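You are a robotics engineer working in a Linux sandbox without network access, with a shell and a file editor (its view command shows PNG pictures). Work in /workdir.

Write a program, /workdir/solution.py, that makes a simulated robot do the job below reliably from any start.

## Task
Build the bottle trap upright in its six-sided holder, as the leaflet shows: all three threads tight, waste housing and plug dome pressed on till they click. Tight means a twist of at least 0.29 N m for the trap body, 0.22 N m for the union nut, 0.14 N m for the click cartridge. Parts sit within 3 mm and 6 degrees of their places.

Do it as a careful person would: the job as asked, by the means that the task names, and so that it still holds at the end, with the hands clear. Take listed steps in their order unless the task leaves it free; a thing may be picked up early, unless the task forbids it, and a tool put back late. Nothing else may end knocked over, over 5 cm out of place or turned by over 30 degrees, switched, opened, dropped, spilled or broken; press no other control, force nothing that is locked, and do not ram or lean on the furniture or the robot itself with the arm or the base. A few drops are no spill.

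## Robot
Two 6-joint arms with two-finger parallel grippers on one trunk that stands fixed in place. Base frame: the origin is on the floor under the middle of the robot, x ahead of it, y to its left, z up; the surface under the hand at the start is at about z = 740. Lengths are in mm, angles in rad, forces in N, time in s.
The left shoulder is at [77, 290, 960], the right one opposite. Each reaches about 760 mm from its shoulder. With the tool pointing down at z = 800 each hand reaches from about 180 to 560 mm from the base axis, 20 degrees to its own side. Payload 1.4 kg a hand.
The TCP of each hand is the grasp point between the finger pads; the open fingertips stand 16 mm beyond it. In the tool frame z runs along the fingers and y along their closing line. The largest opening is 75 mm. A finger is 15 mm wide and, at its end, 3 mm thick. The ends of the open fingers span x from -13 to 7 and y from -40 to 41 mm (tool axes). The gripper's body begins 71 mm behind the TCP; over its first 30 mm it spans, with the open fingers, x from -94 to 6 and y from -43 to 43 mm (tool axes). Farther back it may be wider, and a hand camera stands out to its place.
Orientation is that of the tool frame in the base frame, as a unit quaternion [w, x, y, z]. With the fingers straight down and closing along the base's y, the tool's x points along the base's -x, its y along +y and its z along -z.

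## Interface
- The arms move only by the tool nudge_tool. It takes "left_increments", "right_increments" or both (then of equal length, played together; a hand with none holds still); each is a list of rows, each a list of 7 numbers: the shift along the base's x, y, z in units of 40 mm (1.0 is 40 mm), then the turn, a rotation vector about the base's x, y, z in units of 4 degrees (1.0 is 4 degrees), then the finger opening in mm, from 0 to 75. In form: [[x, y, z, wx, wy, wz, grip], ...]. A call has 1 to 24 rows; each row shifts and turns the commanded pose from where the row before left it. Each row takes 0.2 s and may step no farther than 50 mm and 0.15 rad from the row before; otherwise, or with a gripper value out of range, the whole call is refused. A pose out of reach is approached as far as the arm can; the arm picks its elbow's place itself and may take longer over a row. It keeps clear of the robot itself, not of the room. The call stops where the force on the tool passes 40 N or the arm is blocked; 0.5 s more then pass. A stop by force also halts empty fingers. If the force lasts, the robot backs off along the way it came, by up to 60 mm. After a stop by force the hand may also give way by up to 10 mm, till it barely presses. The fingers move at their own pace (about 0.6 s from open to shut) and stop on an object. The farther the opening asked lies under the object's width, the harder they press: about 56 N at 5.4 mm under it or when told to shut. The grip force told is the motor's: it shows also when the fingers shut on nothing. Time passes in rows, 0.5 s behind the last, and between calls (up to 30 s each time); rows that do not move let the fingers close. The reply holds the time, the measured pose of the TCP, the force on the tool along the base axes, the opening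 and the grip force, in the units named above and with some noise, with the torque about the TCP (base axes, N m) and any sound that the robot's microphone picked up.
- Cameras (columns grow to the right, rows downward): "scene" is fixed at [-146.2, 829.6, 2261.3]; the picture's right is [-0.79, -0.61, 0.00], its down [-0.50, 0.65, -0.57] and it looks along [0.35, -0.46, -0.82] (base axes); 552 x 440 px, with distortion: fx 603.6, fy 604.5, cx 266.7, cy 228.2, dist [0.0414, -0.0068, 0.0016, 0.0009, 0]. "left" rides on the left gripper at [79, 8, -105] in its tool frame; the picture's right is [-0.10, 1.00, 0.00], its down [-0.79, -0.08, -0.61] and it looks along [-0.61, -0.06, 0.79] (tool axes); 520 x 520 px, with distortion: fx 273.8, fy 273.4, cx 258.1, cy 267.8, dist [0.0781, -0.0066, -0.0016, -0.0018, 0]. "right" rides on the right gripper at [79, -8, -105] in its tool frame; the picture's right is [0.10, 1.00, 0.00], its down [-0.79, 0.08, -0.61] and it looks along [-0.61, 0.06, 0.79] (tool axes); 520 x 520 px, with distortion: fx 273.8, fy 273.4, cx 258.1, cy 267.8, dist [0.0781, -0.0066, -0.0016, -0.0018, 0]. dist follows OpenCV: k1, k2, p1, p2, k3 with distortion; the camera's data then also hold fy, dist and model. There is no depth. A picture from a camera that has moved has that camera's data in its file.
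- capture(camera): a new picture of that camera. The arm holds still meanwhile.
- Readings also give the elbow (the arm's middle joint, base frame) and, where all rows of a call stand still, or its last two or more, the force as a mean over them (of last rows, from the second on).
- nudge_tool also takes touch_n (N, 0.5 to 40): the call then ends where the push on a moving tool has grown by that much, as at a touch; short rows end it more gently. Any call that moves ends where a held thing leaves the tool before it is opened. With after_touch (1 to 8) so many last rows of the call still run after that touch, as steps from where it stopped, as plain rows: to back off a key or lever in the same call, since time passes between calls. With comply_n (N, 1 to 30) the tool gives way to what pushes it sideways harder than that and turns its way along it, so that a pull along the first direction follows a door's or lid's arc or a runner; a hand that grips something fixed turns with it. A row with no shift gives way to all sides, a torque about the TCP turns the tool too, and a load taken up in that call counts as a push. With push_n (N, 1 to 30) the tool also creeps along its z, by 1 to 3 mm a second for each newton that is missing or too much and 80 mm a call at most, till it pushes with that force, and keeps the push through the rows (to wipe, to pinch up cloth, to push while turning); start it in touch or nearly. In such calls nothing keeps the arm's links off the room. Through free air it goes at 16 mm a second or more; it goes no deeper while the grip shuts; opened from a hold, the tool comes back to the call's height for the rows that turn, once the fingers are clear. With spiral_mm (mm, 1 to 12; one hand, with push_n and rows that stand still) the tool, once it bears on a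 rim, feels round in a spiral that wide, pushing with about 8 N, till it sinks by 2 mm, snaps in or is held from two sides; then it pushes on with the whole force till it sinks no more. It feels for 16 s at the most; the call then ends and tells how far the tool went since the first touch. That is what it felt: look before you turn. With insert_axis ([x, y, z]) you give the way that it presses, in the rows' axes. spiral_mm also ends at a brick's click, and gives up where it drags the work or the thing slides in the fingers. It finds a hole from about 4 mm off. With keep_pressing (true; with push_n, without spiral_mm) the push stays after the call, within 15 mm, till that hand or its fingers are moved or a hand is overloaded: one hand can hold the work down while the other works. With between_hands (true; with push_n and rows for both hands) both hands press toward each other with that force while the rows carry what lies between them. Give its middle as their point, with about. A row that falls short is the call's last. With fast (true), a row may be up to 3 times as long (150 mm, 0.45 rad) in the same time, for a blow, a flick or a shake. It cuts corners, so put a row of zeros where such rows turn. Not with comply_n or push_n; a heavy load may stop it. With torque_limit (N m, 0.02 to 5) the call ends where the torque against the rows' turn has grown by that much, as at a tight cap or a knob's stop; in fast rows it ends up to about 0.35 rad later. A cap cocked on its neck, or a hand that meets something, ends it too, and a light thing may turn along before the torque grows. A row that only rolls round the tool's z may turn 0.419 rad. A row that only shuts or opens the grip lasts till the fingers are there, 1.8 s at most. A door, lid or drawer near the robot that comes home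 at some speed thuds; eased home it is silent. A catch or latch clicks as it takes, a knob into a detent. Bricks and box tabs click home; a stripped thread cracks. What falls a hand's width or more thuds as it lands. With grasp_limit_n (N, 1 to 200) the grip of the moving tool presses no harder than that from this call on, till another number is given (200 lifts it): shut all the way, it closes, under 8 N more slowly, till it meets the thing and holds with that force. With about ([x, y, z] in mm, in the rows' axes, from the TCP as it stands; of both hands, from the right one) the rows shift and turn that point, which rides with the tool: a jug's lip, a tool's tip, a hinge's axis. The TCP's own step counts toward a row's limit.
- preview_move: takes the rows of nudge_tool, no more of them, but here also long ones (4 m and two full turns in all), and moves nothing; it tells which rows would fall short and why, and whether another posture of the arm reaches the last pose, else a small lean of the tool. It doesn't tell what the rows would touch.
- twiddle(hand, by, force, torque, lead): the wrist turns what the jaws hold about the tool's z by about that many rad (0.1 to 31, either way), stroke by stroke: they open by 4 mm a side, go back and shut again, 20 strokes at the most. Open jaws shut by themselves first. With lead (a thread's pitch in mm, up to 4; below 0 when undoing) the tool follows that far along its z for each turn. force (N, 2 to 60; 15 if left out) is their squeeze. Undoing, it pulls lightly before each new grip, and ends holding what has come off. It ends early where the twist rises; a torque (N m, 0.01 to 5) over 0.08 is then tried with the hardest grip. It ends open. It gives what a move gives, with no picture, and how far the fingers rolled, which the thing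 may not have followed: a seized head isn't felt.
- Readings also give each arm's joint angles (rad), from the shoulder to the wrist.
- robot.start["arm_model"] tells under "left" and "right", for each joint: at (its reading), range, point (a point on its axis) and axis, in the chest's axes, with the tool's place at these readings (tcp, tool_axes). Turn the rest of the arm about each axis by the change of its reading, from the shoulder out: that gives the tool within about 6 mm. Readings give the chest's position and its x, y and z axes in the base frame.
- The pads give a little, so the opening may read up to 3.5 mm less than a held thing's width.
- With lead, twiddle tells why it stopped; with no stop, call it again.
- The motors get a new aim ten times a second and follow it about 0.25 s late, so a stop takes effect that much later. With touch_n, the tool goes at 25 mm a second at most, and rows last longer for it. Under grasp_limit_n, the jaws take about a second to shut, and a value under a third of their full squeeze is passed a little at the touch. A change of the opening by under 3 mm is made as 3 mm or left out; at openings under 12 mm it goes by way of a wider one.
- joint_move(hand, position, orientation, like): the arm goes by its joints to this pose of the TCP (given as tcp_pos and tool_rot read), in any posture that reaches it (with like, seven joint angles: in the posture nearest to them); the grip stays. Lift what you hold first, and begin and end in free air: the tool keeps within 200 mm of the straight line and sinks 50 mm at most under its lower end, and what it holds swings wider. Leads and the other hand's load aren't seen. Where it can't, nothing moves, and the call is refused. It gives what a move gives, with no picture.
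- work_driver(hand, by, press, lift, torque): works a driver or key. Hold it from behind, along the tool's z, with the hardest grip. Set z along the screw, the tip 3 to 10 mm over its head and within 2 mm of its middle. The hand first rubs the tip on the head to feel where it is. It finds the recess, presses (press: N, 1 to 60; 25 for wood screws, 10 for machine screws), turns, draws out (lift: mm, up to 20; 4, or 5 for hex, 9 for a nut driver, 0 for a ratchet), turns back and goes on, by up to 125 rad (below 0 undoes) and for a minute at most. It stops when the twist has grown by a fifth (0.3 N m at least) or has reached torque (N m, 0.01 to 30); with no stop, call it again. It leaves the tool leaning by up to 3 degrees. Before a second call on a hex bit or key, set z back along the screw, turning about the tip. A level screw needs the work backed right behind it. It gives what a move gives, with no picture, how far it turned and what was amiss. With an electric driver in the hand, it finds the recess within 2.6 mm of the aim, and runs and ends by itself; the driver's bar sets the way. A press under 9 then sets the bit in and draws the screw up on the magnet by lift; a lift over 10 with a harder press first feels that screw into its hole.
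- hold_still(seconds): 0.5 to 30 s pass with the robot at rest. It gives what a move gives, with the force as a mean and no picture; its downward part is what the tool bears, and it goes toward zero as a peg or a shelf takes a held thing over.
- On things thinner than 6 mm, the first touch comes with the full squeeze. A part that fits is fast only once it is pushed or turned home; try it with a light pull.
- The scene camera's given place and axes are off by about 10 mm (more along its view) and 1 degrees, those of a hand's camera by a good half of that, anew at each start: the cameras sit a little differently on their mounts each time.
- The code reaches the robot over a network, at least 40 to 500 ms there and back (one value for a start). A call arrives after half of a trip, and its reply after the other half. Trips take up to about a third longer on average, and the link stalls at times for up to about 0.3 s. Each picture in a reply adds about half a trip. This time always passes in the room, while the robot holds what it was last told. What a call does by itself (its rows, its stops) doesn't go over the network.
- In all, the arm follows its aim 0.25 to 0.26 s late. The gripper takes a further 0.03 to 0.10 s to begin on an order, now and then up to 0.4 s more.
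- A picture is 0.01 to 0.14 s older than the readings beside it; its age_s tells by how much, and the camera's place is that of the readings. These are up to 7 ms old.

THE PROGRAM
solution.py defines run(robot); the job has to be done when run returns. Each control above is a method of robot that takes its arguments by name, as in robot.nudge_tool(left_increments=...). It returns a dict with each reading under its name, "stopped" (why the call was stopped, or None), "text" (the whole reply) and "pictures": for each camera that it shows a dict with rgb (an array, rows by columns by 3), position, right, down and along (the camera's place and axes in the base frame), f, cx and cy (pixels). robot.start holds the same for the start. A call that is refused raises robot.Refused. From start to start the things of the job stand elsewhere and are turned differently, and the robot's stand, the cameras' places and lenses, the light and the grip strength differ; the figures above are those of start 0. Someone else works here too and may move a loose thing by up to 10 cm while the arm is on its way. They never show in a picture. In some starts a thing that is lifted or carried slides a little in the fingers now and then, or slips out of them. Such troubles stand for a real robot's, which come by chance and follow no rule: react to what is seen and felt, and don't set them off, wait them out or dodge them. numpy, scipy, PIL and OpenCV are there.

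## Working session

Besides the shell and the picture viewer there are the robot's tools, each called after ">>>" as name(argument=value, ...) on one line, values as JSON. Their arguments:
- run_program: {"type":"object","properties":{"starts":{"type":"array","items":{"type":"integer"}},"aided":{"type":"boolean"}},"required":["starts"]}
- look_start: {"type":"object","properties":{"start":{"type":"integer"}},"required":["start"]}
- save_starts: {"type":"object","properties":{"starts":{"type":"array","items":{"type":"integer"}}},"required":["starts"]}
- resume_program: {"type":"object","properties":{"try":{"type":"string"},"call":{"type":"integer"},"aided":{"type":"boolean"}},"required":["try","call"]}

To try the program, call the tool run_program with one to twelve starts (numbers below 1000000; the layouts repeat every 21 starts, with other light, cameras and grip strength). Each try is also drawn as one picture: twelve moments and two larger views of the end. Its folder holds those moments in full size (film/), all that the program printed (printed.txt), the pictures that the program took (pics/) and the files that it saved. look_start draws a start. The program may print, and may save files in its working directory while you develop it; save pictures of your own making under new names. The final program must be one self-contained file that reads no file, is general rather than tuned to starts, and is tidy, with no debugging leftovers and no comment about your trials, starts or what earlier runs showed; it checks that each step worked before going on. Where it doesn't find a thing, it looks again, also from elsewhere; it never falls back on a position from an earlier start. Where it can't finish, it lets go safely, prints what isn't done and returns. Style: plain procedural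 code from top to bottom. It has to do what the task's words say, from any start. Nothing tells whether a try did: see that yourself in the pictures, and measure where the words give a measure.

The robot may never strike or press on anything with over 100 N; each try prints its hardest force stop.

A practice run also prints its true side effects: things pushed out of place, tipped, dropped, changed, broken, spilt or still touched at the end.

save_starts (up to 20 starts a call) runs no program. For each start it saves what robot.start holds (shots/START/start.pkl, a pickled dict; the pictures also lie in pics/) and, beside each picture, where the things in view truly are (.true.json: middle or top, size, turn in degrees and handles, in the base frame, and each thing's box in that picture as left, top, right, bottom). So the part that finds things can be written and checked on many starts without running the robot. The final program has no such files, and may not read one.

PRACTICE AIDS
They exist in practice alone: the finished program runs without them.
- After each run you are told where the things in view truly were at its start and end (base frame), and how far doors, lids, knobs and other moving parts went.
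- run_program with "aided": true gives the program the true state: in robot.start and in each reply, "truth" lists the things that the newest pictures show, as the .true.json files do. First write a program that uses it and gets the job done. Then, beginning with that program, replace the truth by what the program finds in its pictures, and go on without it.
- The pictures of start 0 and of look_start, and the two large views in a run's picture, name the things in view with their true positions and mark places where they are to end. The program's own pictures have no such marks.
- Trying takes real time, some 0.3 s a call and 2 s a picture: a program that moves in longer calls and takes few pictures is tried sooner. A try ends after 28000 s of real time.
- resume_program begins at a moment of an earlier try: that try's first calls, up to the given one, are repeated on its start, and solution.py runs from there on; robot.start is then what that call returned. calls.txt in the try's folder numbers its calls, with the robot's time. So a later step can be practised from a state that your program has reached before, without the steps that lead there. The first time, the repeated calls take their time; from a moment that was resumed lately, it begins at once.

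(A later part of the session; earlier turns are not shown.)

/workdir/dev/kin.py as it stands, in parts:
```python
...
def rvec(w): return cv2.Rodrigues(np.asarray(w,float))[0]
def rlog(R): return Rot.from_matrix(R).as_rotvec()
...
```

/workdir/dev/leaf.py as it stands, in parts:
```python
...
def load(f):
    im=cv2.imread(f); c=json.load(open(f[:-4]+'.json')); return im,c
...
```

>>> run_program(starts=[4], aided=true)

```text
start 4: the program ran to its end; ended at 111 s after 70 calls; force stops 0; side effects: none; picture: runs/005_start4/film.png
truly, at the start (base frame, mm): trap cup middle [582.0, 220.0, 769.0], turned -92.0 degrees; cup seal middle [465.0, -67.0, 756.0], turned -90.0 degrees; dip tube middle [535.0, 350.0, 790.0], turned 80.0 degrees; cone washer middle [461.0, -156.0, 758.0], turned -90.0 degrees; basin gasket middle [565.0, -330.0, 744.0], turned -114.0 degrees; waste strainer middle [386.0, 62.0, 751.0], turned -11.0 degrees; trap body middle [376.0, 333.0, 766.0], turned -132.0 degrees; union nut middle [645.0, 116.0, 752.0], turned 27.0 degrees; waste housing middle [482.0, 447.0, 764.0], turned -172.0 degrees; click cartridge middle [638.0, -213.0, 751.0], turned 82.0 degrees; plug dome middle [599.0, -86.0, 751.0], turned -59.0 degrees
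truly, at the end (base frame, mm): trap cup middle [582.0, 220.0, 769.0], turned -92.0 degrees; cup seal middle [465.0, -67.0, 756.0], turned -90.0 degrees; dip tube middle [535.0, 350.0, 790.0], turned 80.0 degrees; cone washer middle [461.0, -156.0, 758.0], turned -90.0 degrees; basin gasket middle [565.0, -330.0, 744.0], turned -114.0 degrees; waste strainer middle [386.0, 62.0, 751.0], turned -11.0 degrees; trap body middle [376.0, 333.0, 766.0], turned -132.0 degrees; union nut middle [645.0, 116.0, 752.0], turned 27.0 degrees; waste housing middle [482.0, 447.0, 764.0], turned -172.0 degrees; click cartridge middle [638.0, -213.0, 751.0], turned 82.0 degrees; plug dome middle [599.0, -86.0, 751.0], turned -59.0 degrees
1.    0.51] [ 0.18  0.07 -0.11] [2.0, -0.5, 0.4]
step [ 0.   0.  -0.7] [-0.8  -0.8   0.21] [ 0.31  0.16 -0.1 ] [2.3, -0.2, -0.3]
step [ 0.   0.  -0.7] [-0.3  -0.6   0.91] [ 0.2   0.18 -0.12] [-1.0, -0.2, -1.1]
step [ 0.   0.  -0.7] [-0.3  -0.2   0.81] [0.3  0.16 0.01] [1.2, -0.2, 0.9]
left cmd [490.66  83.02 866.67] err [ 0.74 -0.02  1.33] [-0.17 -0.16 -0.01] F [0.9, -0.3, 1.6] None False
left cmd [493.83 123.87 865.67] err [-0.23 -0.57 -1.17] [0.45 0.06 0.23] F [8.7, -2.6, -0.6] None False
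left cmd [498.33 181.72 947.11] err [-0.43 -0.62 -0.51] [ 0.29 -0.09  0.26] F [6.2, -1.6, -0.8] None False
left cmd [481.26 116.01 865.67] err [-1.06 -0.21 -0.07] [ 0.02 -0.06 -0.24] F [5.8, -1.1, 0.6] None False
left cmd [451.76 165.98 947.11] err [ 0.34 -0.28 -0.51] [ 0.13 -0.24  0.06] F [4.7, -1.7, 0.7] None False
left cmd [475.46 102.37 865.67] err [-0.86  0.73  0.43] [-0.04 -0.01  0.06] F [-6.1, 3.0, -2.0] None False
left cmd [422.64 126.38 947.11] err [-0.14  0.12 -0.51] [-0.04 -0.01  0.06] F [5.2, -0.5, 0.6] None False
left cmd [478.54  87.86 865.67] err [-1.54  1.44  1.63] [-0.1   0.21 -0.2 ] F [-3.3, 3.5, -0.8] None False
left cmd [421.5   77.23 947.11] err [ 0.3  -0.43 -1.71] [-0.2   0.09 -0.22] F [3.6, -3.0, 0.5] None False
left cmd [489.39  77.75 865.67] err [ 0.71 -0.25  0.03] [-0.17  0.06 -0.04] F [5.9, -3.6, 0.7] None False
left cmd [503.17 244.04 907.4 ] err [-0.37  0.56 -0.9 ] [ 0.13 -0.05  0.06] F [-0.6, -1.5, -0.2] None False
left cmd [419.98 219.81 907.4 ] err [-0.78  0.39 -1.8 ] [-0.16  0.09  0.03] F [0.5, 0.3, 2.0] None False
left cmd [365.73 152.24 907.4 ] err [-1.13 -0.14 -0.5 ] [ 0.28  0.21 -0.17] F [1.9, -0.1, 1.5] None False
left cmd [360.05  65.78 907.4 ] err [-0.95  0.32 -0.3 ] [-0.24  0.31 -0.25] F [-1.2, 2.8, -0.3] None False
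left cmd [404.98  -8.3  907.4 ] err [-0.08 -0.5  -0.7 ] [-0.16  0.16 -0.28] F [0.2, 0.2, -1.2] None False
left cmd [ 300.  450. 1000.] err [-1.1  0.6  1.1] [0.11 0.11 0.12] F [4.9, 1.5, 1.8] None False
right cmd [434.43  51.2  947.11] err [-1.93  0.5   1.39] [ 0.3  -0.02  0.05] F [-7.2, -7.2, -3.6] None False
right cmd [356.29  89.72 907.4 ] err [-0.99  0.78  0.2 ] [0.01 0.15 0.06] F [3.6, 6.6, 0.3] None False
right cmd [388.18   9.15 907.4 ] err [0.22 0.05 0.6 ] [-0.04  0.4  -0.08] F [2.1, 3.3, 0.1] None False
right cmd [460.51 -38.56 907.4 ] err [ 0.69 -0.64  0.3 ] [ 0.14 -0.47 -0.05] F [-0.3, 0.5, -0.1] None False
right cmd [ 300. -450. 1000.] err [ 1.2 -0.3 -0.1] [ 0.33 -0.    0.36] F [1.7, -0.3, -0.5] None False
```

```bash
cd /workdir; ls runs/005_start4; head -30 runs/005_start4/printed.txt; python3 -c "
from PIL import Image
import glob
fs=sorted(glob.glob('runs/005_start4/pics/*t.png'))[2:]
print(len(fs))
M=Image.new('RGB',(390*5,390*4))
for i,f in enumerate(fs[:20]): M.paste(Image.open(f).resize((390,390)),((i%5)*390,(i//5)*390))
M.save('dev/a.png')
"
```

```text
calls.txt
film
film.png
log.pkl
pics
printed.txt
solution.py
left cmd [450. 200. 950.] err [-1.5  0.1 -0.1] [0.28 0.17 0.13] F [-2.8, 1.2, -0.7] None False
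zero [-1.6  -0.1   0.01]
zero [-1.5  -0.1   0.01]
zero [-1.5  -0.1   0.11]
step [0.7 0.  0. ] [-0.2  -0.3   0.21] [0.13 0.07 0.22] [-2.7, 1.0, 0.0]
step [0.7 0.  0. ] [ 0.2   0.1  -0.29] [0.15 0.18 0.22] [-5.8, 0.9, -1.3]
step [0.7 0.  0. ] [ 0.   -0.1   0.11] [0.26 0.05 0.13] [-1.5, 0.6, 0.3]
step [0.7 0.  0. ] [ 0.   -0.4  -0.59] [0.26 0.05 0.13] [-2.7, 0.7, -1.2]
step [-0.7  0.   0. ] [ 0.2  -0.7  -0.69] [0.26 0.05 0.13] [2.7, -0.6, 0.7]
step [-0.7  0.   0. ] [ 0.    0.2  -0.89] [0.28 0.17 0.13] [3.1, -0.5, 0.9]
step [-0.7  0.   0. ] [ 0.7   0.3  -0.89] [0.28 0.17 0.13] [2.1, -1.0, 0.1]
step [-0.7  0.   0. ] [ 0.7  -0.1  -0.19] [0.26 0.05 0.13] [3.3, -0.2, 1.1]
step [0.  0.7 0. ] [ 0.6  -0.8  -0.19] [0.26 0.05 0.13] [3.2, -0.5, 0.5]
step [0.  0.7 0. ] [ 0.8  -0.8  -0.59] [0.3  0.28 0.12] [2.2, -1.0, 0.0]
step [0.  0.7 0. ] [-0.7  -0.3  -0.39] [0.3  0.28 0.12] [4.9, -1.7, 0.3]
step [0.  0.7 0. ] [ 0.2  -0.2  -0.29] [0.3  0.28 0.12] [-0.5, -0.6, -0.4]
step [ 0.  -0.7  0. ] [-0.1   0.3  -0.59] [0.3  0.28 0.12] [1.3, -1.0, 0.7]
step [ 0.  -0.7  0. ] [-0.6   0.1  -0.89] [0.31 0.27 0.01] [2.1, -0.3, 1.3]
step [ 0.  -0.7  0. ] [ 0.1  -0.7   0.31] [0.3  0.16 0.01] [-4.0, 2.3, -1.9]
step [ 0.  -0.7  0. ] [ 0.2  -0.7   0.21] [ 0.17  0.07 -0.  ] [-0.9, -0.2, 2.0]
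step [0.  0.  0.7] [ 0.2  -0.6  -0.29] [ 0.2   0.18 -0.12] [-1.5, 0.1, -0.4]
step [0.  0.  0.7] [ 0.3  -0.7  -0.09] [ 0.18  0.07 -0.11] [-2.4, 1.0, -0.5]
step [0.  0.  0.7] [ 0.3  -0.7  -0.79] [ 0.18  0.07 -0.11] [-1.6, -0.1, -0.9]
step [0.  0.  0.7] [ 0.4  -1.1  -0.09] [ 0.17 -0.05 -0.11] [4.2, -1.3, 1.7]
step [ 0.   0.  -0.7] [ 0.4  -1.    0.51] [ 0.18  0.07 -0.11] [2.0, -0.5, 0.4]
step [ 0.   0.  -0.7] [-0.8  -0.8   0.21] [ 0.31  0.16 -0.1 ] [2.3, -0.2, -0.3]
step [ 0.   0.  -0.7] [-0.3  -0.6   0.91] [ 0.2   0.18 -0.12] [-1.0, -0.2, -1.1]
step [ 0.   0.  -0.7] [-0.3  -0.2   0.81] [0.3  0.16 0.01] [1.2, -0.2, 0.9]
left cmd [490.66  83.02 866.67] err [ 0.74 -0.02  1.33] [-0.17 -0.16 -0.01] F [0.9, -0.3, 1.6] None False
left cmd [493.83 123.87 865.67] err [-0.23 -0.57 -1.17] [0.45 0.06 0.23] F [8.7, -2.6, -0.6] None False
19
```

View /workdir/dev/a.png

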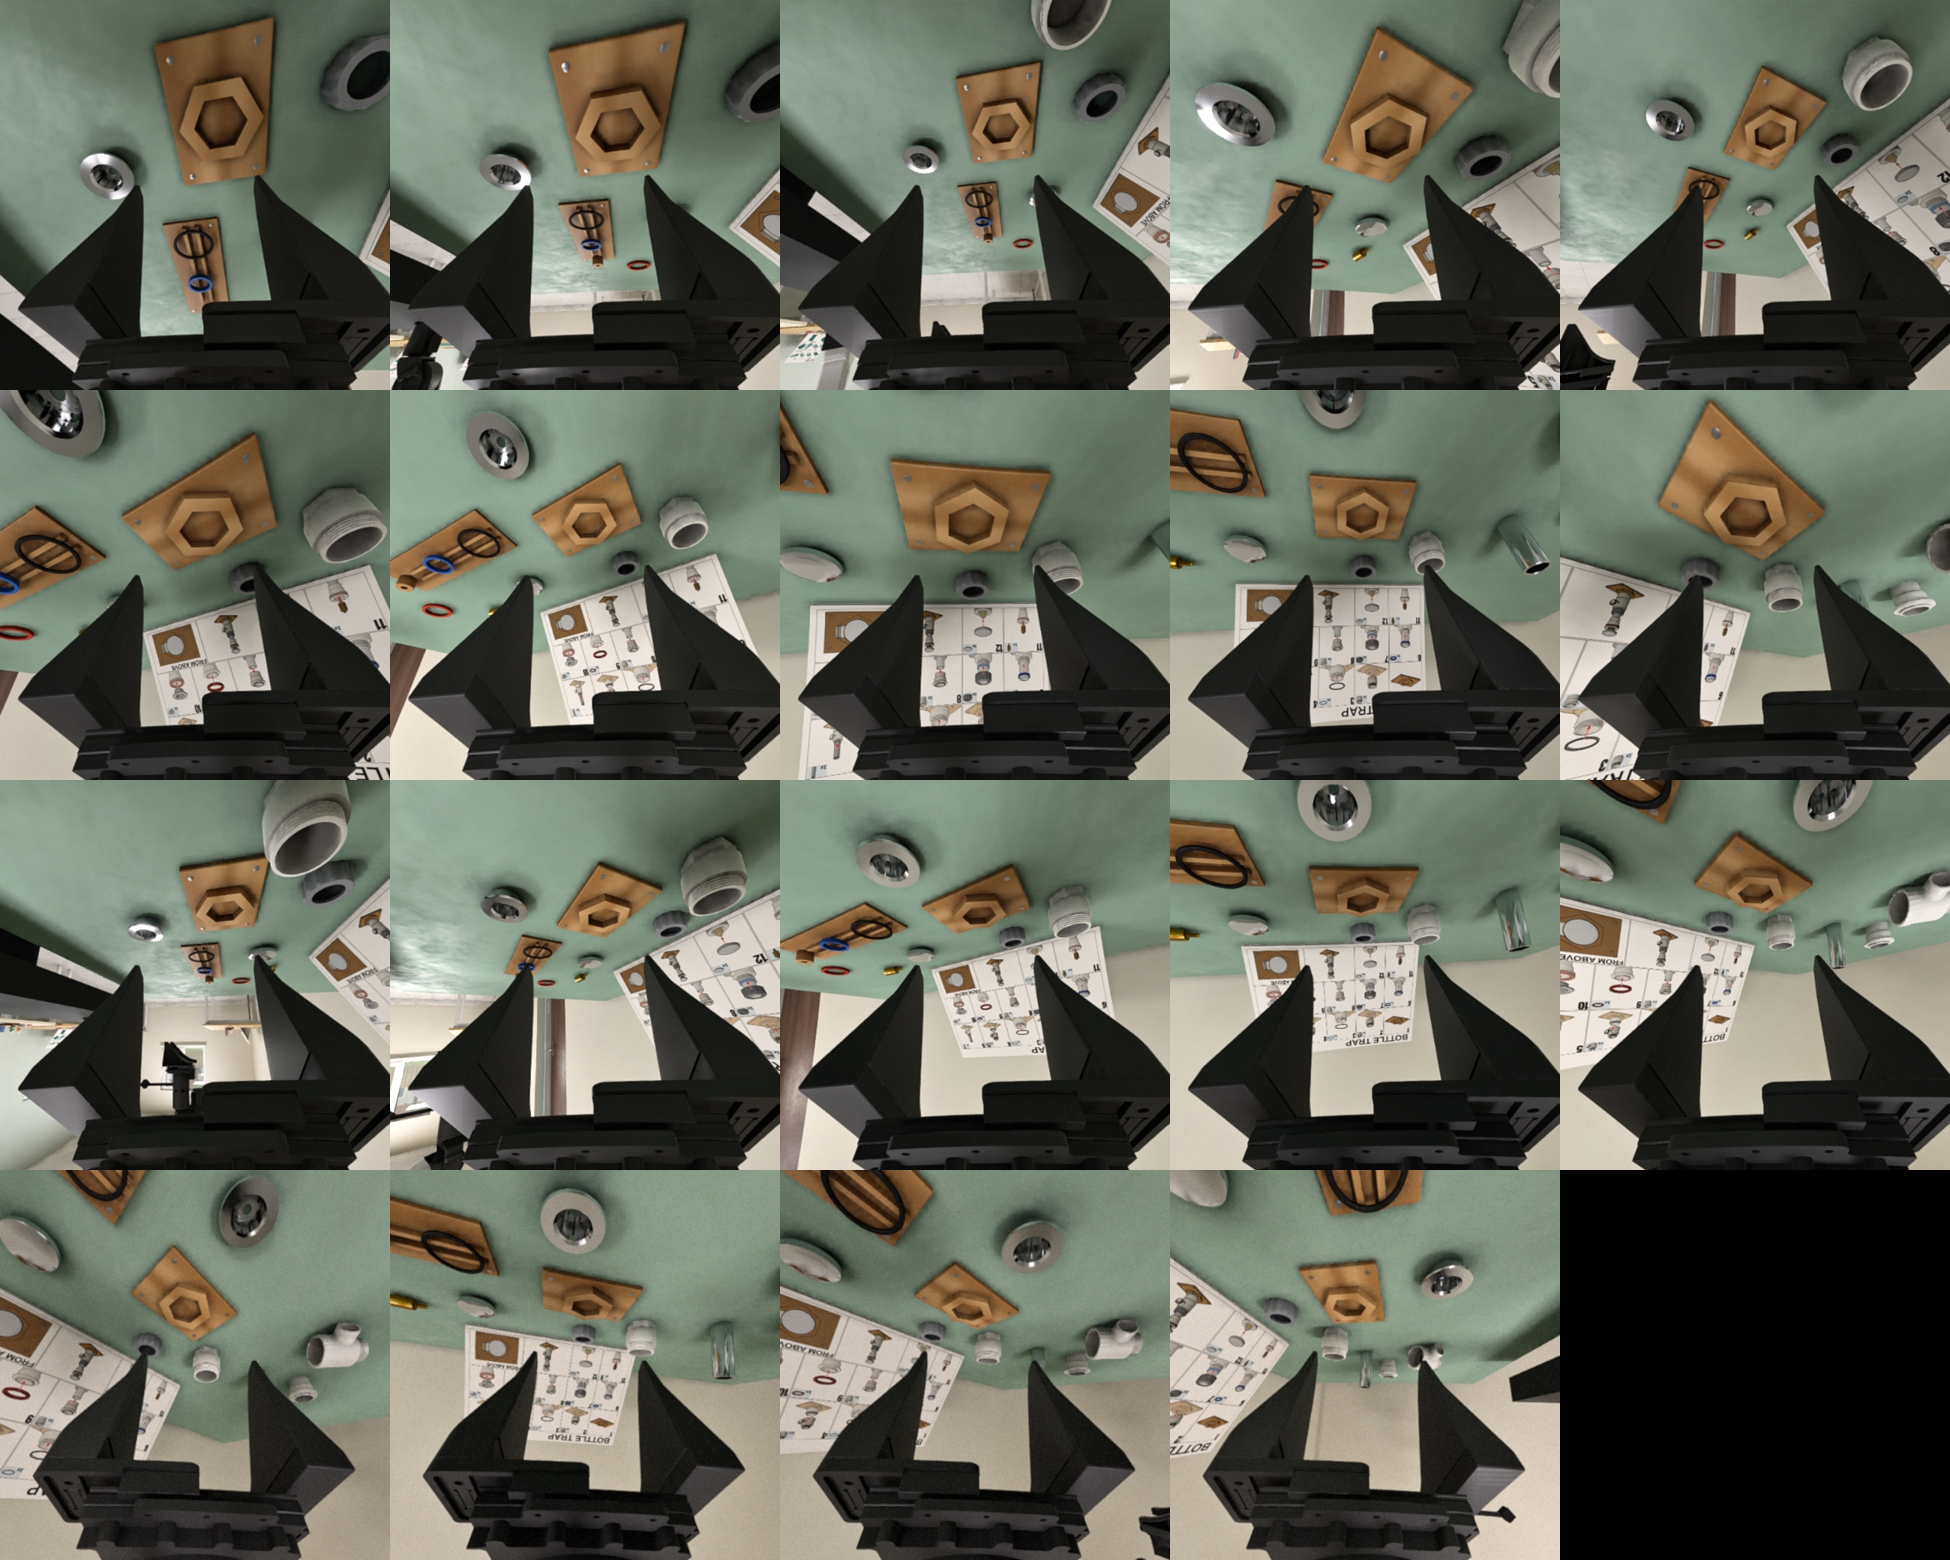

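```bash
cd /workdir
cat > dev/cam.py <<'EOF'
class Cam:
    def __init__(s,pic,p=None,R=None):
        s.p=np.array(pic['position'],float) if p is None else p
        s.R=np.array([pic['right'],pic['down'],pic['along']],float).T if R is None else R
        u,_,vt=np.linalg.svd(s.R); s.R=u@vt
        s.pic=pic
    def proj(s,P): return project(s.pic,(np.asarray(P,float)-s.p)@s.R)
    def ray(s,uv): return unproject(s.pic,uv)@s.R.T
    def at_z(s,uv,z):
        d=s.ray(uv); return s.p+d*((z-s.p[2])/d[...,2])[...,None]
def project(c,X):
    z=np.maximum(X[...,2],1e-3); x=X[...,0]/z; y=X[...,1]/z
    k1,k2,p1,p2,_=c['dist']; r2=np.minimum(x*x+y*y,4); k=1+k1*r2+k2*r2*r2
    return np.stack([c['f']*(x*k+2*p1*x*y+p2*(r2+2*x*x))+c['cx'],c['fy']*(y*k+p1*(r2+2*y*y)+2*p2*x*y)+c['cy']],-1)
def unproject(c,uv):
    uv=np.asarray(uv,float); X=np.stack([(uv[...,0]-c['cx'])/c['f'],(uv[...,1]-c['cy'])/c['fy'],np.ones(uv.shape[:-1])],-1)
    for _ in range(12): X[...,:2]+=0.85*(uv-project(c,X))/c['f']
    return X
def ortho(cam,c,half,z,res):
    g=np.arange(-half,half,res); X,Y=np.meshgrid(c[0]-g,c[1]-g,indexing='ij')
    uv=cam.proj(np.stack([X,Y,X*0+z],-1)).astype(np.float32)
    return cv2.remap(cam.pic['rgb'],uv[...,0],uv[...,1],cv2.INTER_CUBIC)
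def montage(ims,n,f):
    H=max(i.shape[0] for i in ims);W=max(i.shape[1] for i in ims)
    M=np.zeros((H*((len(ims)+n-1)//n),W*n,3),np.uint8)
    for j,im in enumerate(ims): M[(j//n)*H:(j//n)*H+im.shape[0],(j%n)*W:(j%n)*W+im.shape[1]]=im
    cv2.imwrite(f,M[...,::-1])
EOF
cat dev/kin.py dev/cam.py > dev/lib.py
cd dev && python3 - <<'EOF'
from lib import *
L=pickle.load(open('../runs/005_start4/log.pkl','rb'))
print(L[0].keys()); print(L[0]['truth'])
ims=[]
for r in L[:10]+L[10:19:2]:
    cam=Cam(r['pictures'][r['hand']]); im=ortho(cam,(500,100),90,748,0.6)
    im[150,::3]=255; im[::3,150]=255; ims.append(im)
montage(ims,5,'a.png')
EOF
```

```text
dict_keys(['stopped', 'text', 'taken', 'truth', 'pictures', 'hand', 'tag'])
[{'name': 'trap cup', 'centre': [582.0, 220.0, 769.0], 'size': [56.0, 56.0, 58.0], 'yaw': -92.0, 'tilt': 0, 'foot_top_z': [740.0, 798.0]}, {'name': 'cup seal', 'centre': [465.0, -67.0, 756.0], 'size': [60.0, 60.0, 4.0], 'yaw': -90.0, 'tilt': 0, 'foot_top_z': [754.0, 758.0]}, {'name': 'dip tube', 'centre': [535.0, 350.0, 790.0], 'size': [32.0, 32.0, 100.0], 'yaw': 80.0, 'tilt': 0, 'foot_top_z': [740.0, 840.0]}, {'name': 'cone washer', 'centre': [461.0, -156.0, 758.0], 'size': [41.0, 41.0, 8.0], 'yaw': -90.0, 'tilt': 0, 'foot_top_z': [754.0, 762.0]}, {'name': 'basin gasket', 'centre': [565.0, -330.0, 744.0], 'size': [58.0, 58.0, 8.0], 'yaw': -114.0, 'tilt': 0, 'foot_top_z': [740.0, 748.0]}, {'name': 'waste strainer', 'centre': [386.0, 62.0, 751.0], 'size': [60.0, 60.0, 22.0], 'yaw': -11.0, 'tilt': 0, 'foot_top_z': [740.0, 762.0]}, {'name': 'trap body', 'centre': [376.0, 333.0, 766.0], 'size': [77.0, 60.0, 72.0], 'yaw': -132.0, 'tilt': 92, 'foot_top_z': [725.0, 806.0]}, {'name': 'union nut', 'centre': [645.0, 116.0, 752.0], 'size': [52.0, 52.0, 24.0], 'yaw':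 27.0, 'tilt': 0, 'foot_top_z': [740.0, 764.0]}, {'name': 'waste housing', 'centre': [482.0, 447.0, 764.0], 'size': [58.0, 58.0, 49.0], 'yaw': -172.0, 'tilt': 0, 'foot_top_z': [740.0, 789.0]}, {'name': 'click cartridge', 'centre': [638.0, -213.0, 751.0], 'size': [22.0, 22.0, 58.0], 'yaw': 82.0, 'tilt': 90, 'foot_top_z': [740.0, 762.0]}, {'name': 'plug dome', 'centre': [599.0, -86.0, 751.0], 'size': [58.0, 58.0, 22.0], 'yaw': -59.0, 'tilt': 0, 'foot_top_z': [740.0, 762.0]}, {'name': 'leaflet', 'centre': [814.0, 61.0, 873.0], 'size': [420.0, 193.0, 265.0], 'yaw': -91.0, 'tilt': 0, 'foot_top_z': [740.0, 1005.0]}]
```

View /workdir/dev/a.png

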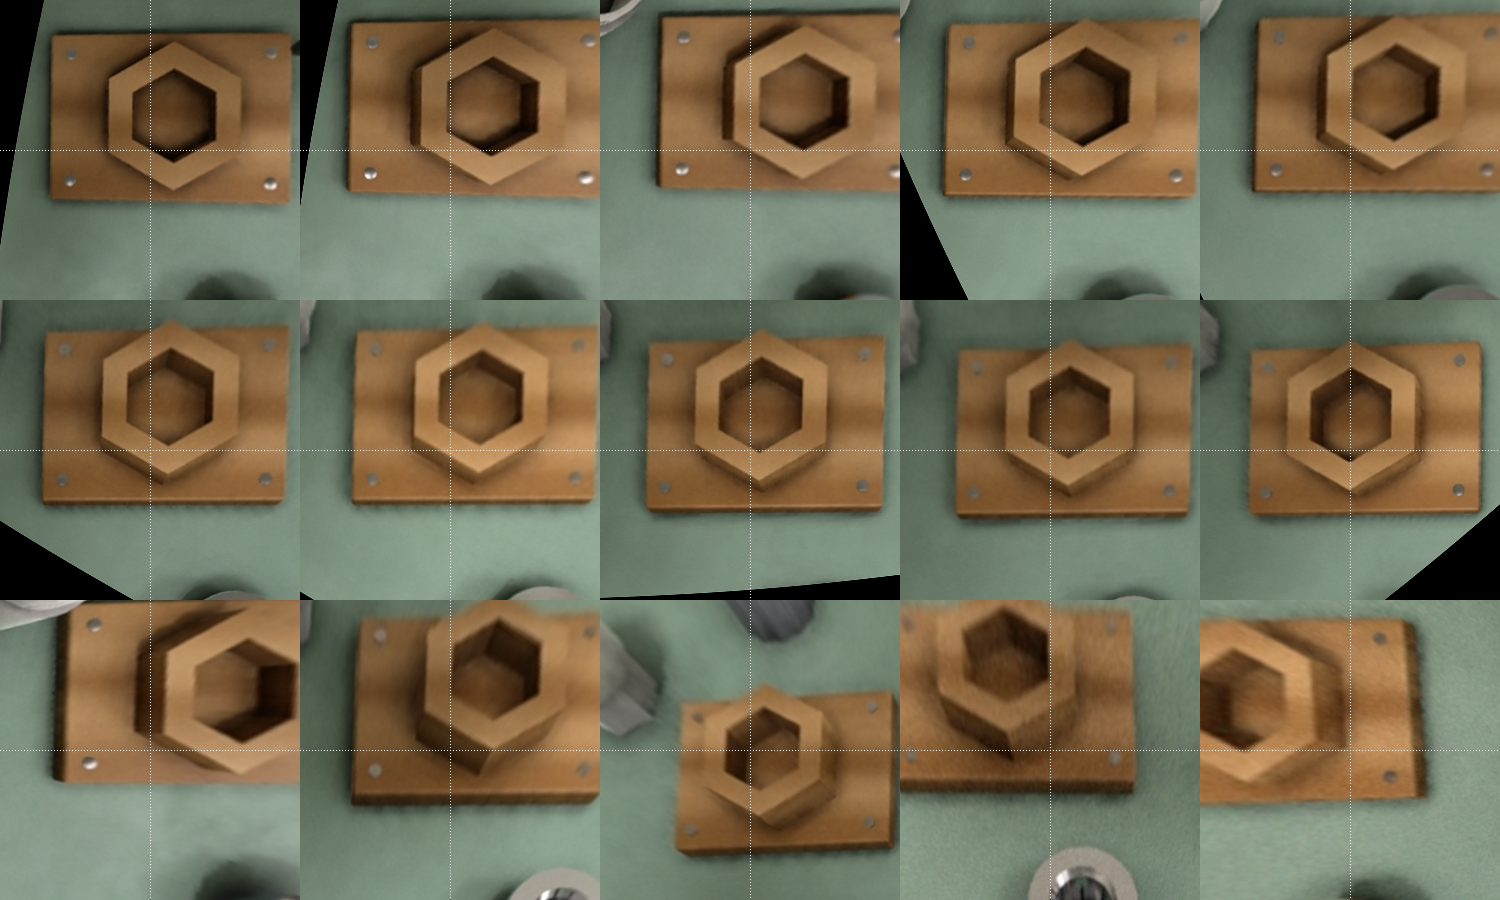

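```bash
cd /workdir
cat > dev/edge.py <<'EOF'
def prep(pic):
    if 'lab' not in pic:
        im=np.sqrt(pic['rgb'].astype(np.float32)+4)*16
        r,g,b=im[...,0],im[...,1],im[...,2]
        pic['lab']=cv2.GaussianBlur(np.dstack([(r+g+b)/3,1.5*(r-g),0.8*((r+g)/2-b)]),(0,0),0.6)
    return pic['lab']
def sample(im,uv):
    return cv2.remap(im,uv[...,0].astype(np.float32),uv[...,1].astype(np.float32),cv2.INTER_LINEAR,borderMode=cv2.BORDER_REPLICATE)
def find_edges(pic,uv,tan,reach):
    im=prep(pic); nrm=np.stack([-tan[:,1],tan[:,0]],1)
    s=np.arange(-reach-1.5,reach+1.51,0.5)
    line=uv[:,None]+s[None,:,None]*nrm[:,None]
    prof=sum(sample(im,line+k*tan[:,None]) for k in (-1,0,1))/3
    g=np.linalg.norm(prof[:,2:]-prof[:,:-2],axis=2); s=s[1:-1]
    peak=(g[:,1:-1]>=g[:,:-2])&(g[:,1:-1]>g[:,2:])
    sc=np.where(peak,np.minimum(g[:,1:-1],25)**0.7*np.exp(-0.5*(s[1:-1]/(0.6*reach))**2),0)
    k=sc.argmax(1)+1; i=np.arange(len(uv)); a,b,c=g[i,k-1],g[i,k],g[i,k+1]
    off=s[k]+0.25*(a-c)/np.minimum(a-2*b+c,-1e-6)
    w=np.where(sc.max(1)>0,np.clip((b-1.5)/8,0,1),0)
    w*=(uv.min(1)>4)&(uv[:,0]<im.shape[1]-5)&(uv[:,1]<im.shape[0]-5)
    off=np.where(w>0,off,0)
    return uv+off[:,None]*nrm,nrm,w
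EOF
cat dev/kin.py dev/cam.py dev/edge.py > dev/lib.py
cat > dev/ba1.py <<'EOF'
from lib import *
from scipy.optimize import least_squares
L=pickle.load(open('../runs/005_start4/log.pkl','rb'))
def hexpts(F,z): a=np.radians(np.arange(7)*60); return np.stack([F/3**.5*np.cos(a),F/3**.5*np.sin(a),a*0+z],1)
def holder_segs(d):
    Lx,Ly,t,Fo,Fi,h,sx,sy,sr=d
    S=[]
    c=np.array([[1,1],[-1,1],[-1,-1],[1,-1],[1,1]])*[Lx/2,Ly/2]
    for i in range(4):
        n=np.r_[(c[i]+c[i+1]),0]
        S.append((np.r_[c[i],t],np.r_[c[i+1],t],n,'top')); S.append((np.r_[c[i],0],np.r_[c[i+1],0],n,'bot'))
    o=hexpts(Fo,h);I=hexpts(Fi,h);ob=hexpts(Fo,t);Ib=hexpts(Fi,t)
    for i in range(6):
        n=(o[i]+o[i+1])*[1,1,0]
        S+= [(o[i],o[i+1],n,'o'),(I[i],I[i+1],-n,'i'),(ob[i],ob[i+1],n,'bot'),(Ib[i],Ib[i+1],-n,'ib')]
    return S
def holder_pts(d,C,sel=None):
    P=[];T=[];V=[]
    for a,b,n,k in holder_segs(d):
        m=14 if k=='top' or (k=='bot' and a[2]==0) else 6
        for u in np.linspace(0.1,0.9,m):
            p=a+(b-a)*u; P.append(p);T.append((b-a)/np.linalg.norm(b-a))
            if sel is None:
                v=C-p; face=n@v/np.linalg.norm(n)/np.linalg.norm(v)
                ok=True
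                if k in('bot','ib'): ok=face>0.25
                if k=='top': ok=face<0 or face>0.25
                if k=='bot' and a[2]==0: ok=face>0.25
                if p[2]<d[5]-.1:
                    for z in np.linspace(p[2]+1,d[5],5):
                        q=p+v*(z-p[2])/v[2]; ang=np.radians(30+60*np.arange(6)); f=2*np.max(q[0]*np.cos(ang)+q[1]*np.sin(ang))
                        if d[4]<f<d[3]+(3 if k=='top' else 0) and z>d[2]: ok=False
                V.append(ok)
    for sx in(1,-1):
        for sy in (1,-1):
            for a in np.arange(8)*np.pi/4:
                P.append([sx*d[6]+d[8]*np.cos(a),sy*d[7]+d[8]*np.sin(a),d[2]+0.3]);T.append([-np.sin(a),np.cos(a),0])
                if sel is None:
                    p=np.array(P[-1]);v=C-p;q=p+v*(d[5]-p[2])/v[2]; V.append(min(np.hypot(*q[:2]),np.hypot(*(p+q)[:2]/2))>d[3]*0.6)
    return np.array(P),np.array(T),(np.array(V) if sel is None else sel)
def gripmask(pic):
    g=pic['rgb'].max(2); m=(g<62).astype(np.uint8); m[:225]=0
    m=cv2.morphologyEx(m,cv2.MORPH_OPEN,np.ones((5,5),np.uint8))
    return cv2.dilate(m,np.ones((11,11),np.uint8))
def draw(cam,Ps,box=None,z=3,col=(255,0,255)):
    im=cam.pic['rgb']; uv=cam.proj(Ps)
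    if box is None: box=np.clip(np.r_[uv.min(0)-12,uv.max(0)+12].astype(int),0,520)
    out=cv2.resize(im[box[1]:box[3],box[0]:box[2]],None,fx=z,fy=z,interpolation=cv2.INTER_CUBIC)
    for u in uv: cv2.circle(out,tuple(int(v) for v in ((u-box[:2]+0.5)*z-0.5)*16),16,col,-1,cv2.LINE_AA,4)
    return out
if __name__=='__main__':
    H=np.array([500,100,740.]); d=np.array([92,136,6,74,47,18,36,57,3.])
    cams=[]
    for r in L:
        pic=r['pictures'][r['hand']]; cam=Cam(pic); rgb=pic['rgb'].astype(float)
        wood=((rgb[...,0]>rgb[...,1]*1.15)&(rgb[...,1]>rgb[...,2]*1.15)).astype(np.uint8)
        wood=cv2.morphologyEx(wood,cv2.MORPH_CLOSE,np.ones((5,5),np.uint8))
        n,lab,stt,cen=cv2.connectedComponentsWithStats(wood)
        u0=cam.proj(H); k=min((i for i in range(1,n) if stt[i,4]>1500),key=lambda i:np.linalg.norm(cen[i]-u0))
        cont=max(cv2.findContours((lab==k).astype(np.uint8),cv2.RETR_EXTERNAL,cv2.CHAIN_APPROX_NONE)[0],key=len)[:,0].astype(float)
        corners=H+np.array([[sx*d[0]/2,sy*d[1]/2,z] for sx in(1,-1) for sy in (1,-1) for z in (0,d[2])])
        A=np.stack([np.cos(np.arange(24)*np.pi/12),np.sin(np.arange(24)*np.pi/12)])
        allp=np.r_[corners,H+hexpts(d[3],d[5])]
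        def res(x):
            c=Cam(pic,cam.p+x[:3],rvec(x[3:]/100)@cam.R)
            return np.r_[(c.proj(allp)@A).max(0)-(cont@A).max(0),x[:3]/10,x[3:]/5]
        x=least_squares(res,np.zeros(6)).x
        cams.append(Cam(pic,cam.p+x[:3],rvec(x[3:]/100)@cam.R))
    masks=[gripmask(c.pic) for c in cams]
    for it,reach in enumerate((5,4,3,3,2,2,1.5,1.5)):
        obs=[]
        for c,m in zip(cams,masks):
            P,T,V=holder_pts(d,c.p-H); uv=c.proj(P+H); t=c.proj(P+T*.1+H)-uv; t/=np.linalg.norm(t,axis=1)[:,None]
            e,n,w=find_edges(c.pic,uv,t,reach); w=w*V*(sample(m,uv[None])[0]==0); obs.append((e,n,w))
        def res(x):
            dd=d+x[:9]; P=holder_pts(dd,None,1)[0]+H; out=[]
            for i,(c,(e,n,w)) in enumerate(zip(cams,obs)):
                y=x[9+6*i:15+6*i]; cc=Cam(c.pic,c.p+y[:3],rvec(y[3:]/100)@c.R)
                out.append(((cc.proj(P)-e)*n).sum(1)*w); out.append((cc.p-c.pic['position'])/30)
            return np.concatenate(out+[[(dd[1]-140)*10]])
        s=least_squares(res,np.zeros(9+6*len(cams)),loss='cauchy',f_scale=reach/5,max_nfev=8)
        d=d+s.x[:9]
        cams=[Cam(c.pic,c.p+s.x[9+6*i:12+6*i],rvec(s.x[12+6*i:15+6*i]/100)@c.R) for i,c in enumerate(cams)]
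        print(it,d,np.median(np.abs(s.fun[s.fun!=0])))
    for r,c in zip(L,cams):
        c0=Cam(c.pic); print(r['hand'],r['tag'],c.p-c0.p,np.degrees(rlog(c.R@c0.R.T)),np.degrees(rlog(c0.R.T@c.R)))
    pickle.dump((d,[(c.p,c.R) for c in cams]),open('ba1.pkl','wb'))
    ims=[]
    for i in (0,3,7,9,11,16):
        c=cams[i];P,T,V=holder_pts(d,c.p-H); ims.append(draw(c,(P+H)[V],z=2.5))
    montage(ims,3,'a.png')
EOF
cd dev && time python3 ba1.py
```

```text
0 [ 96.64 136.88   5.92  70.76  44.66  17.89  36.72  56.89   3.15] 0.2841533183975923
1 [ 99.42 139.44   6.19  72.13  45.77  18.49  37.93  57.88   3.3 ] 0.18913552959105745
2 [ 99.96 140.     6.16  72.47  45.98  18.5   38.14  58.15   3.33] 0.17517163541828193
3 [ 99.94 140.     6.17  72.48  45.98  18.51  38.14  58.15   3.33] 0.17782272556931444
4 [ 99.94 140.     6.2   72.49  45.96  18.53  38.16  58.15   3.33] 0.16620463240041697
5 [ 99.94 140.     6.2   72.49  45.97  18.54  38.15  58.16   3.33] 0.16504550921330538
6 [ 99.92 140.     6.22  72.51  45.95  18.56  38.16  58.17   3.33] 0.15882462557799878
7 [ 99.91 140.     6.24  72.51  45.96  18.57  38.16  58.17   3.33] 0.15762429435608072
left (0, -70, 230) [-22.61  -5.77   0.21] [ 3.97 -0.58  0.63] [ 4.01  0.28 -0.56]
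left (20, -70, 230) [-23.83  -5.84  -0.22] [4.32 0.65 0.59] [ 4.17 -0.34 -1.4 ]
left (20, -70, 330) [-23.51  -7.39   0.63] [4.32 1.12 0.28] [ 4.08 -0.85 -1.61]
left (20, -35, 230) [-21.3   -6.16  -1.71] [3.36 0.72 1.14] [3.39 1.28 0.1 ]
left (20, -35, 330) [-21.12  -7.71   0.77] [3.65 1.17 1.01] [ 3.84  1.   -0.04]
left (20, 0, 230) [-17.3   -6.19  -3.74] [2.75 0.44 1.25] [1.78 2.17 1.19]
left (20, 0, 330) [-17.32  -5.54  -3.49] [2.79 0.36 1.29] [1.73 2.25 1.23]
left (20, 35, 230) [-13.73  -4.7   -6.82] [ 2.94 -0.08  1.21] [-0.31  2.61  1.81]
left (20, 35, 330) [-13.73  -3.97  -8.16] [ 2.9  -0.7   1.07] [-0.92  2.45  1.79]
left (20, 70, 230) [-15.48  -2.66 -11.41] [ 3.21 -1.15  0.24] [-2.94  1.21  1.26]
left (40, -70, 330) [-22.13  -8.24   0.02] [ 4.11  2.33 -0.83] [ 3.65 -1.66 -2.63]
left (40, -35, 330) [-22.66  -6.35  -2.52] [2.82 2.18 1.5 ] [ 3.58  1.11 -0.97]
left (40, 0, 330) [-15.94  -2.74  -4.06] [1.74 0.75 1.88] [1.62 1.99 0.73]
left (40, 35, 330) [-11.35  -1.13  -6.09] [ 2.25 -1.56  1.13] [-1.72  1.66  1.76]
left (40, 70, 330) [-10.28   2.62  -9.58] [ 2.5  -3.03 -0.48] [-3.95 -0.25 -0.05]
right (20, 0, 330) [-25.18  -8.69  -0.57] [-2.06  0.48 -1.77] [ 1.9  -2.    0.03]
right (40, -35, 330) [-24.74  -8.86 -10.48] [-1.31 -0.42 -1.47] [-0.06 -1.74 -1.01]
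right (40, 0, 330) [-24.54 -12.07  -5.72] [-1.43  1.03 -1.75] [ 1.85 -1.65  0.13]
right (40, 35, 330) [-22.33 -11.78  -3.59] [-1.98  1.62 -1.97] [ 2.33 -1.49  1.66]
real	0m50.982s
user	0m45.996s
sys	0m0.540s
```

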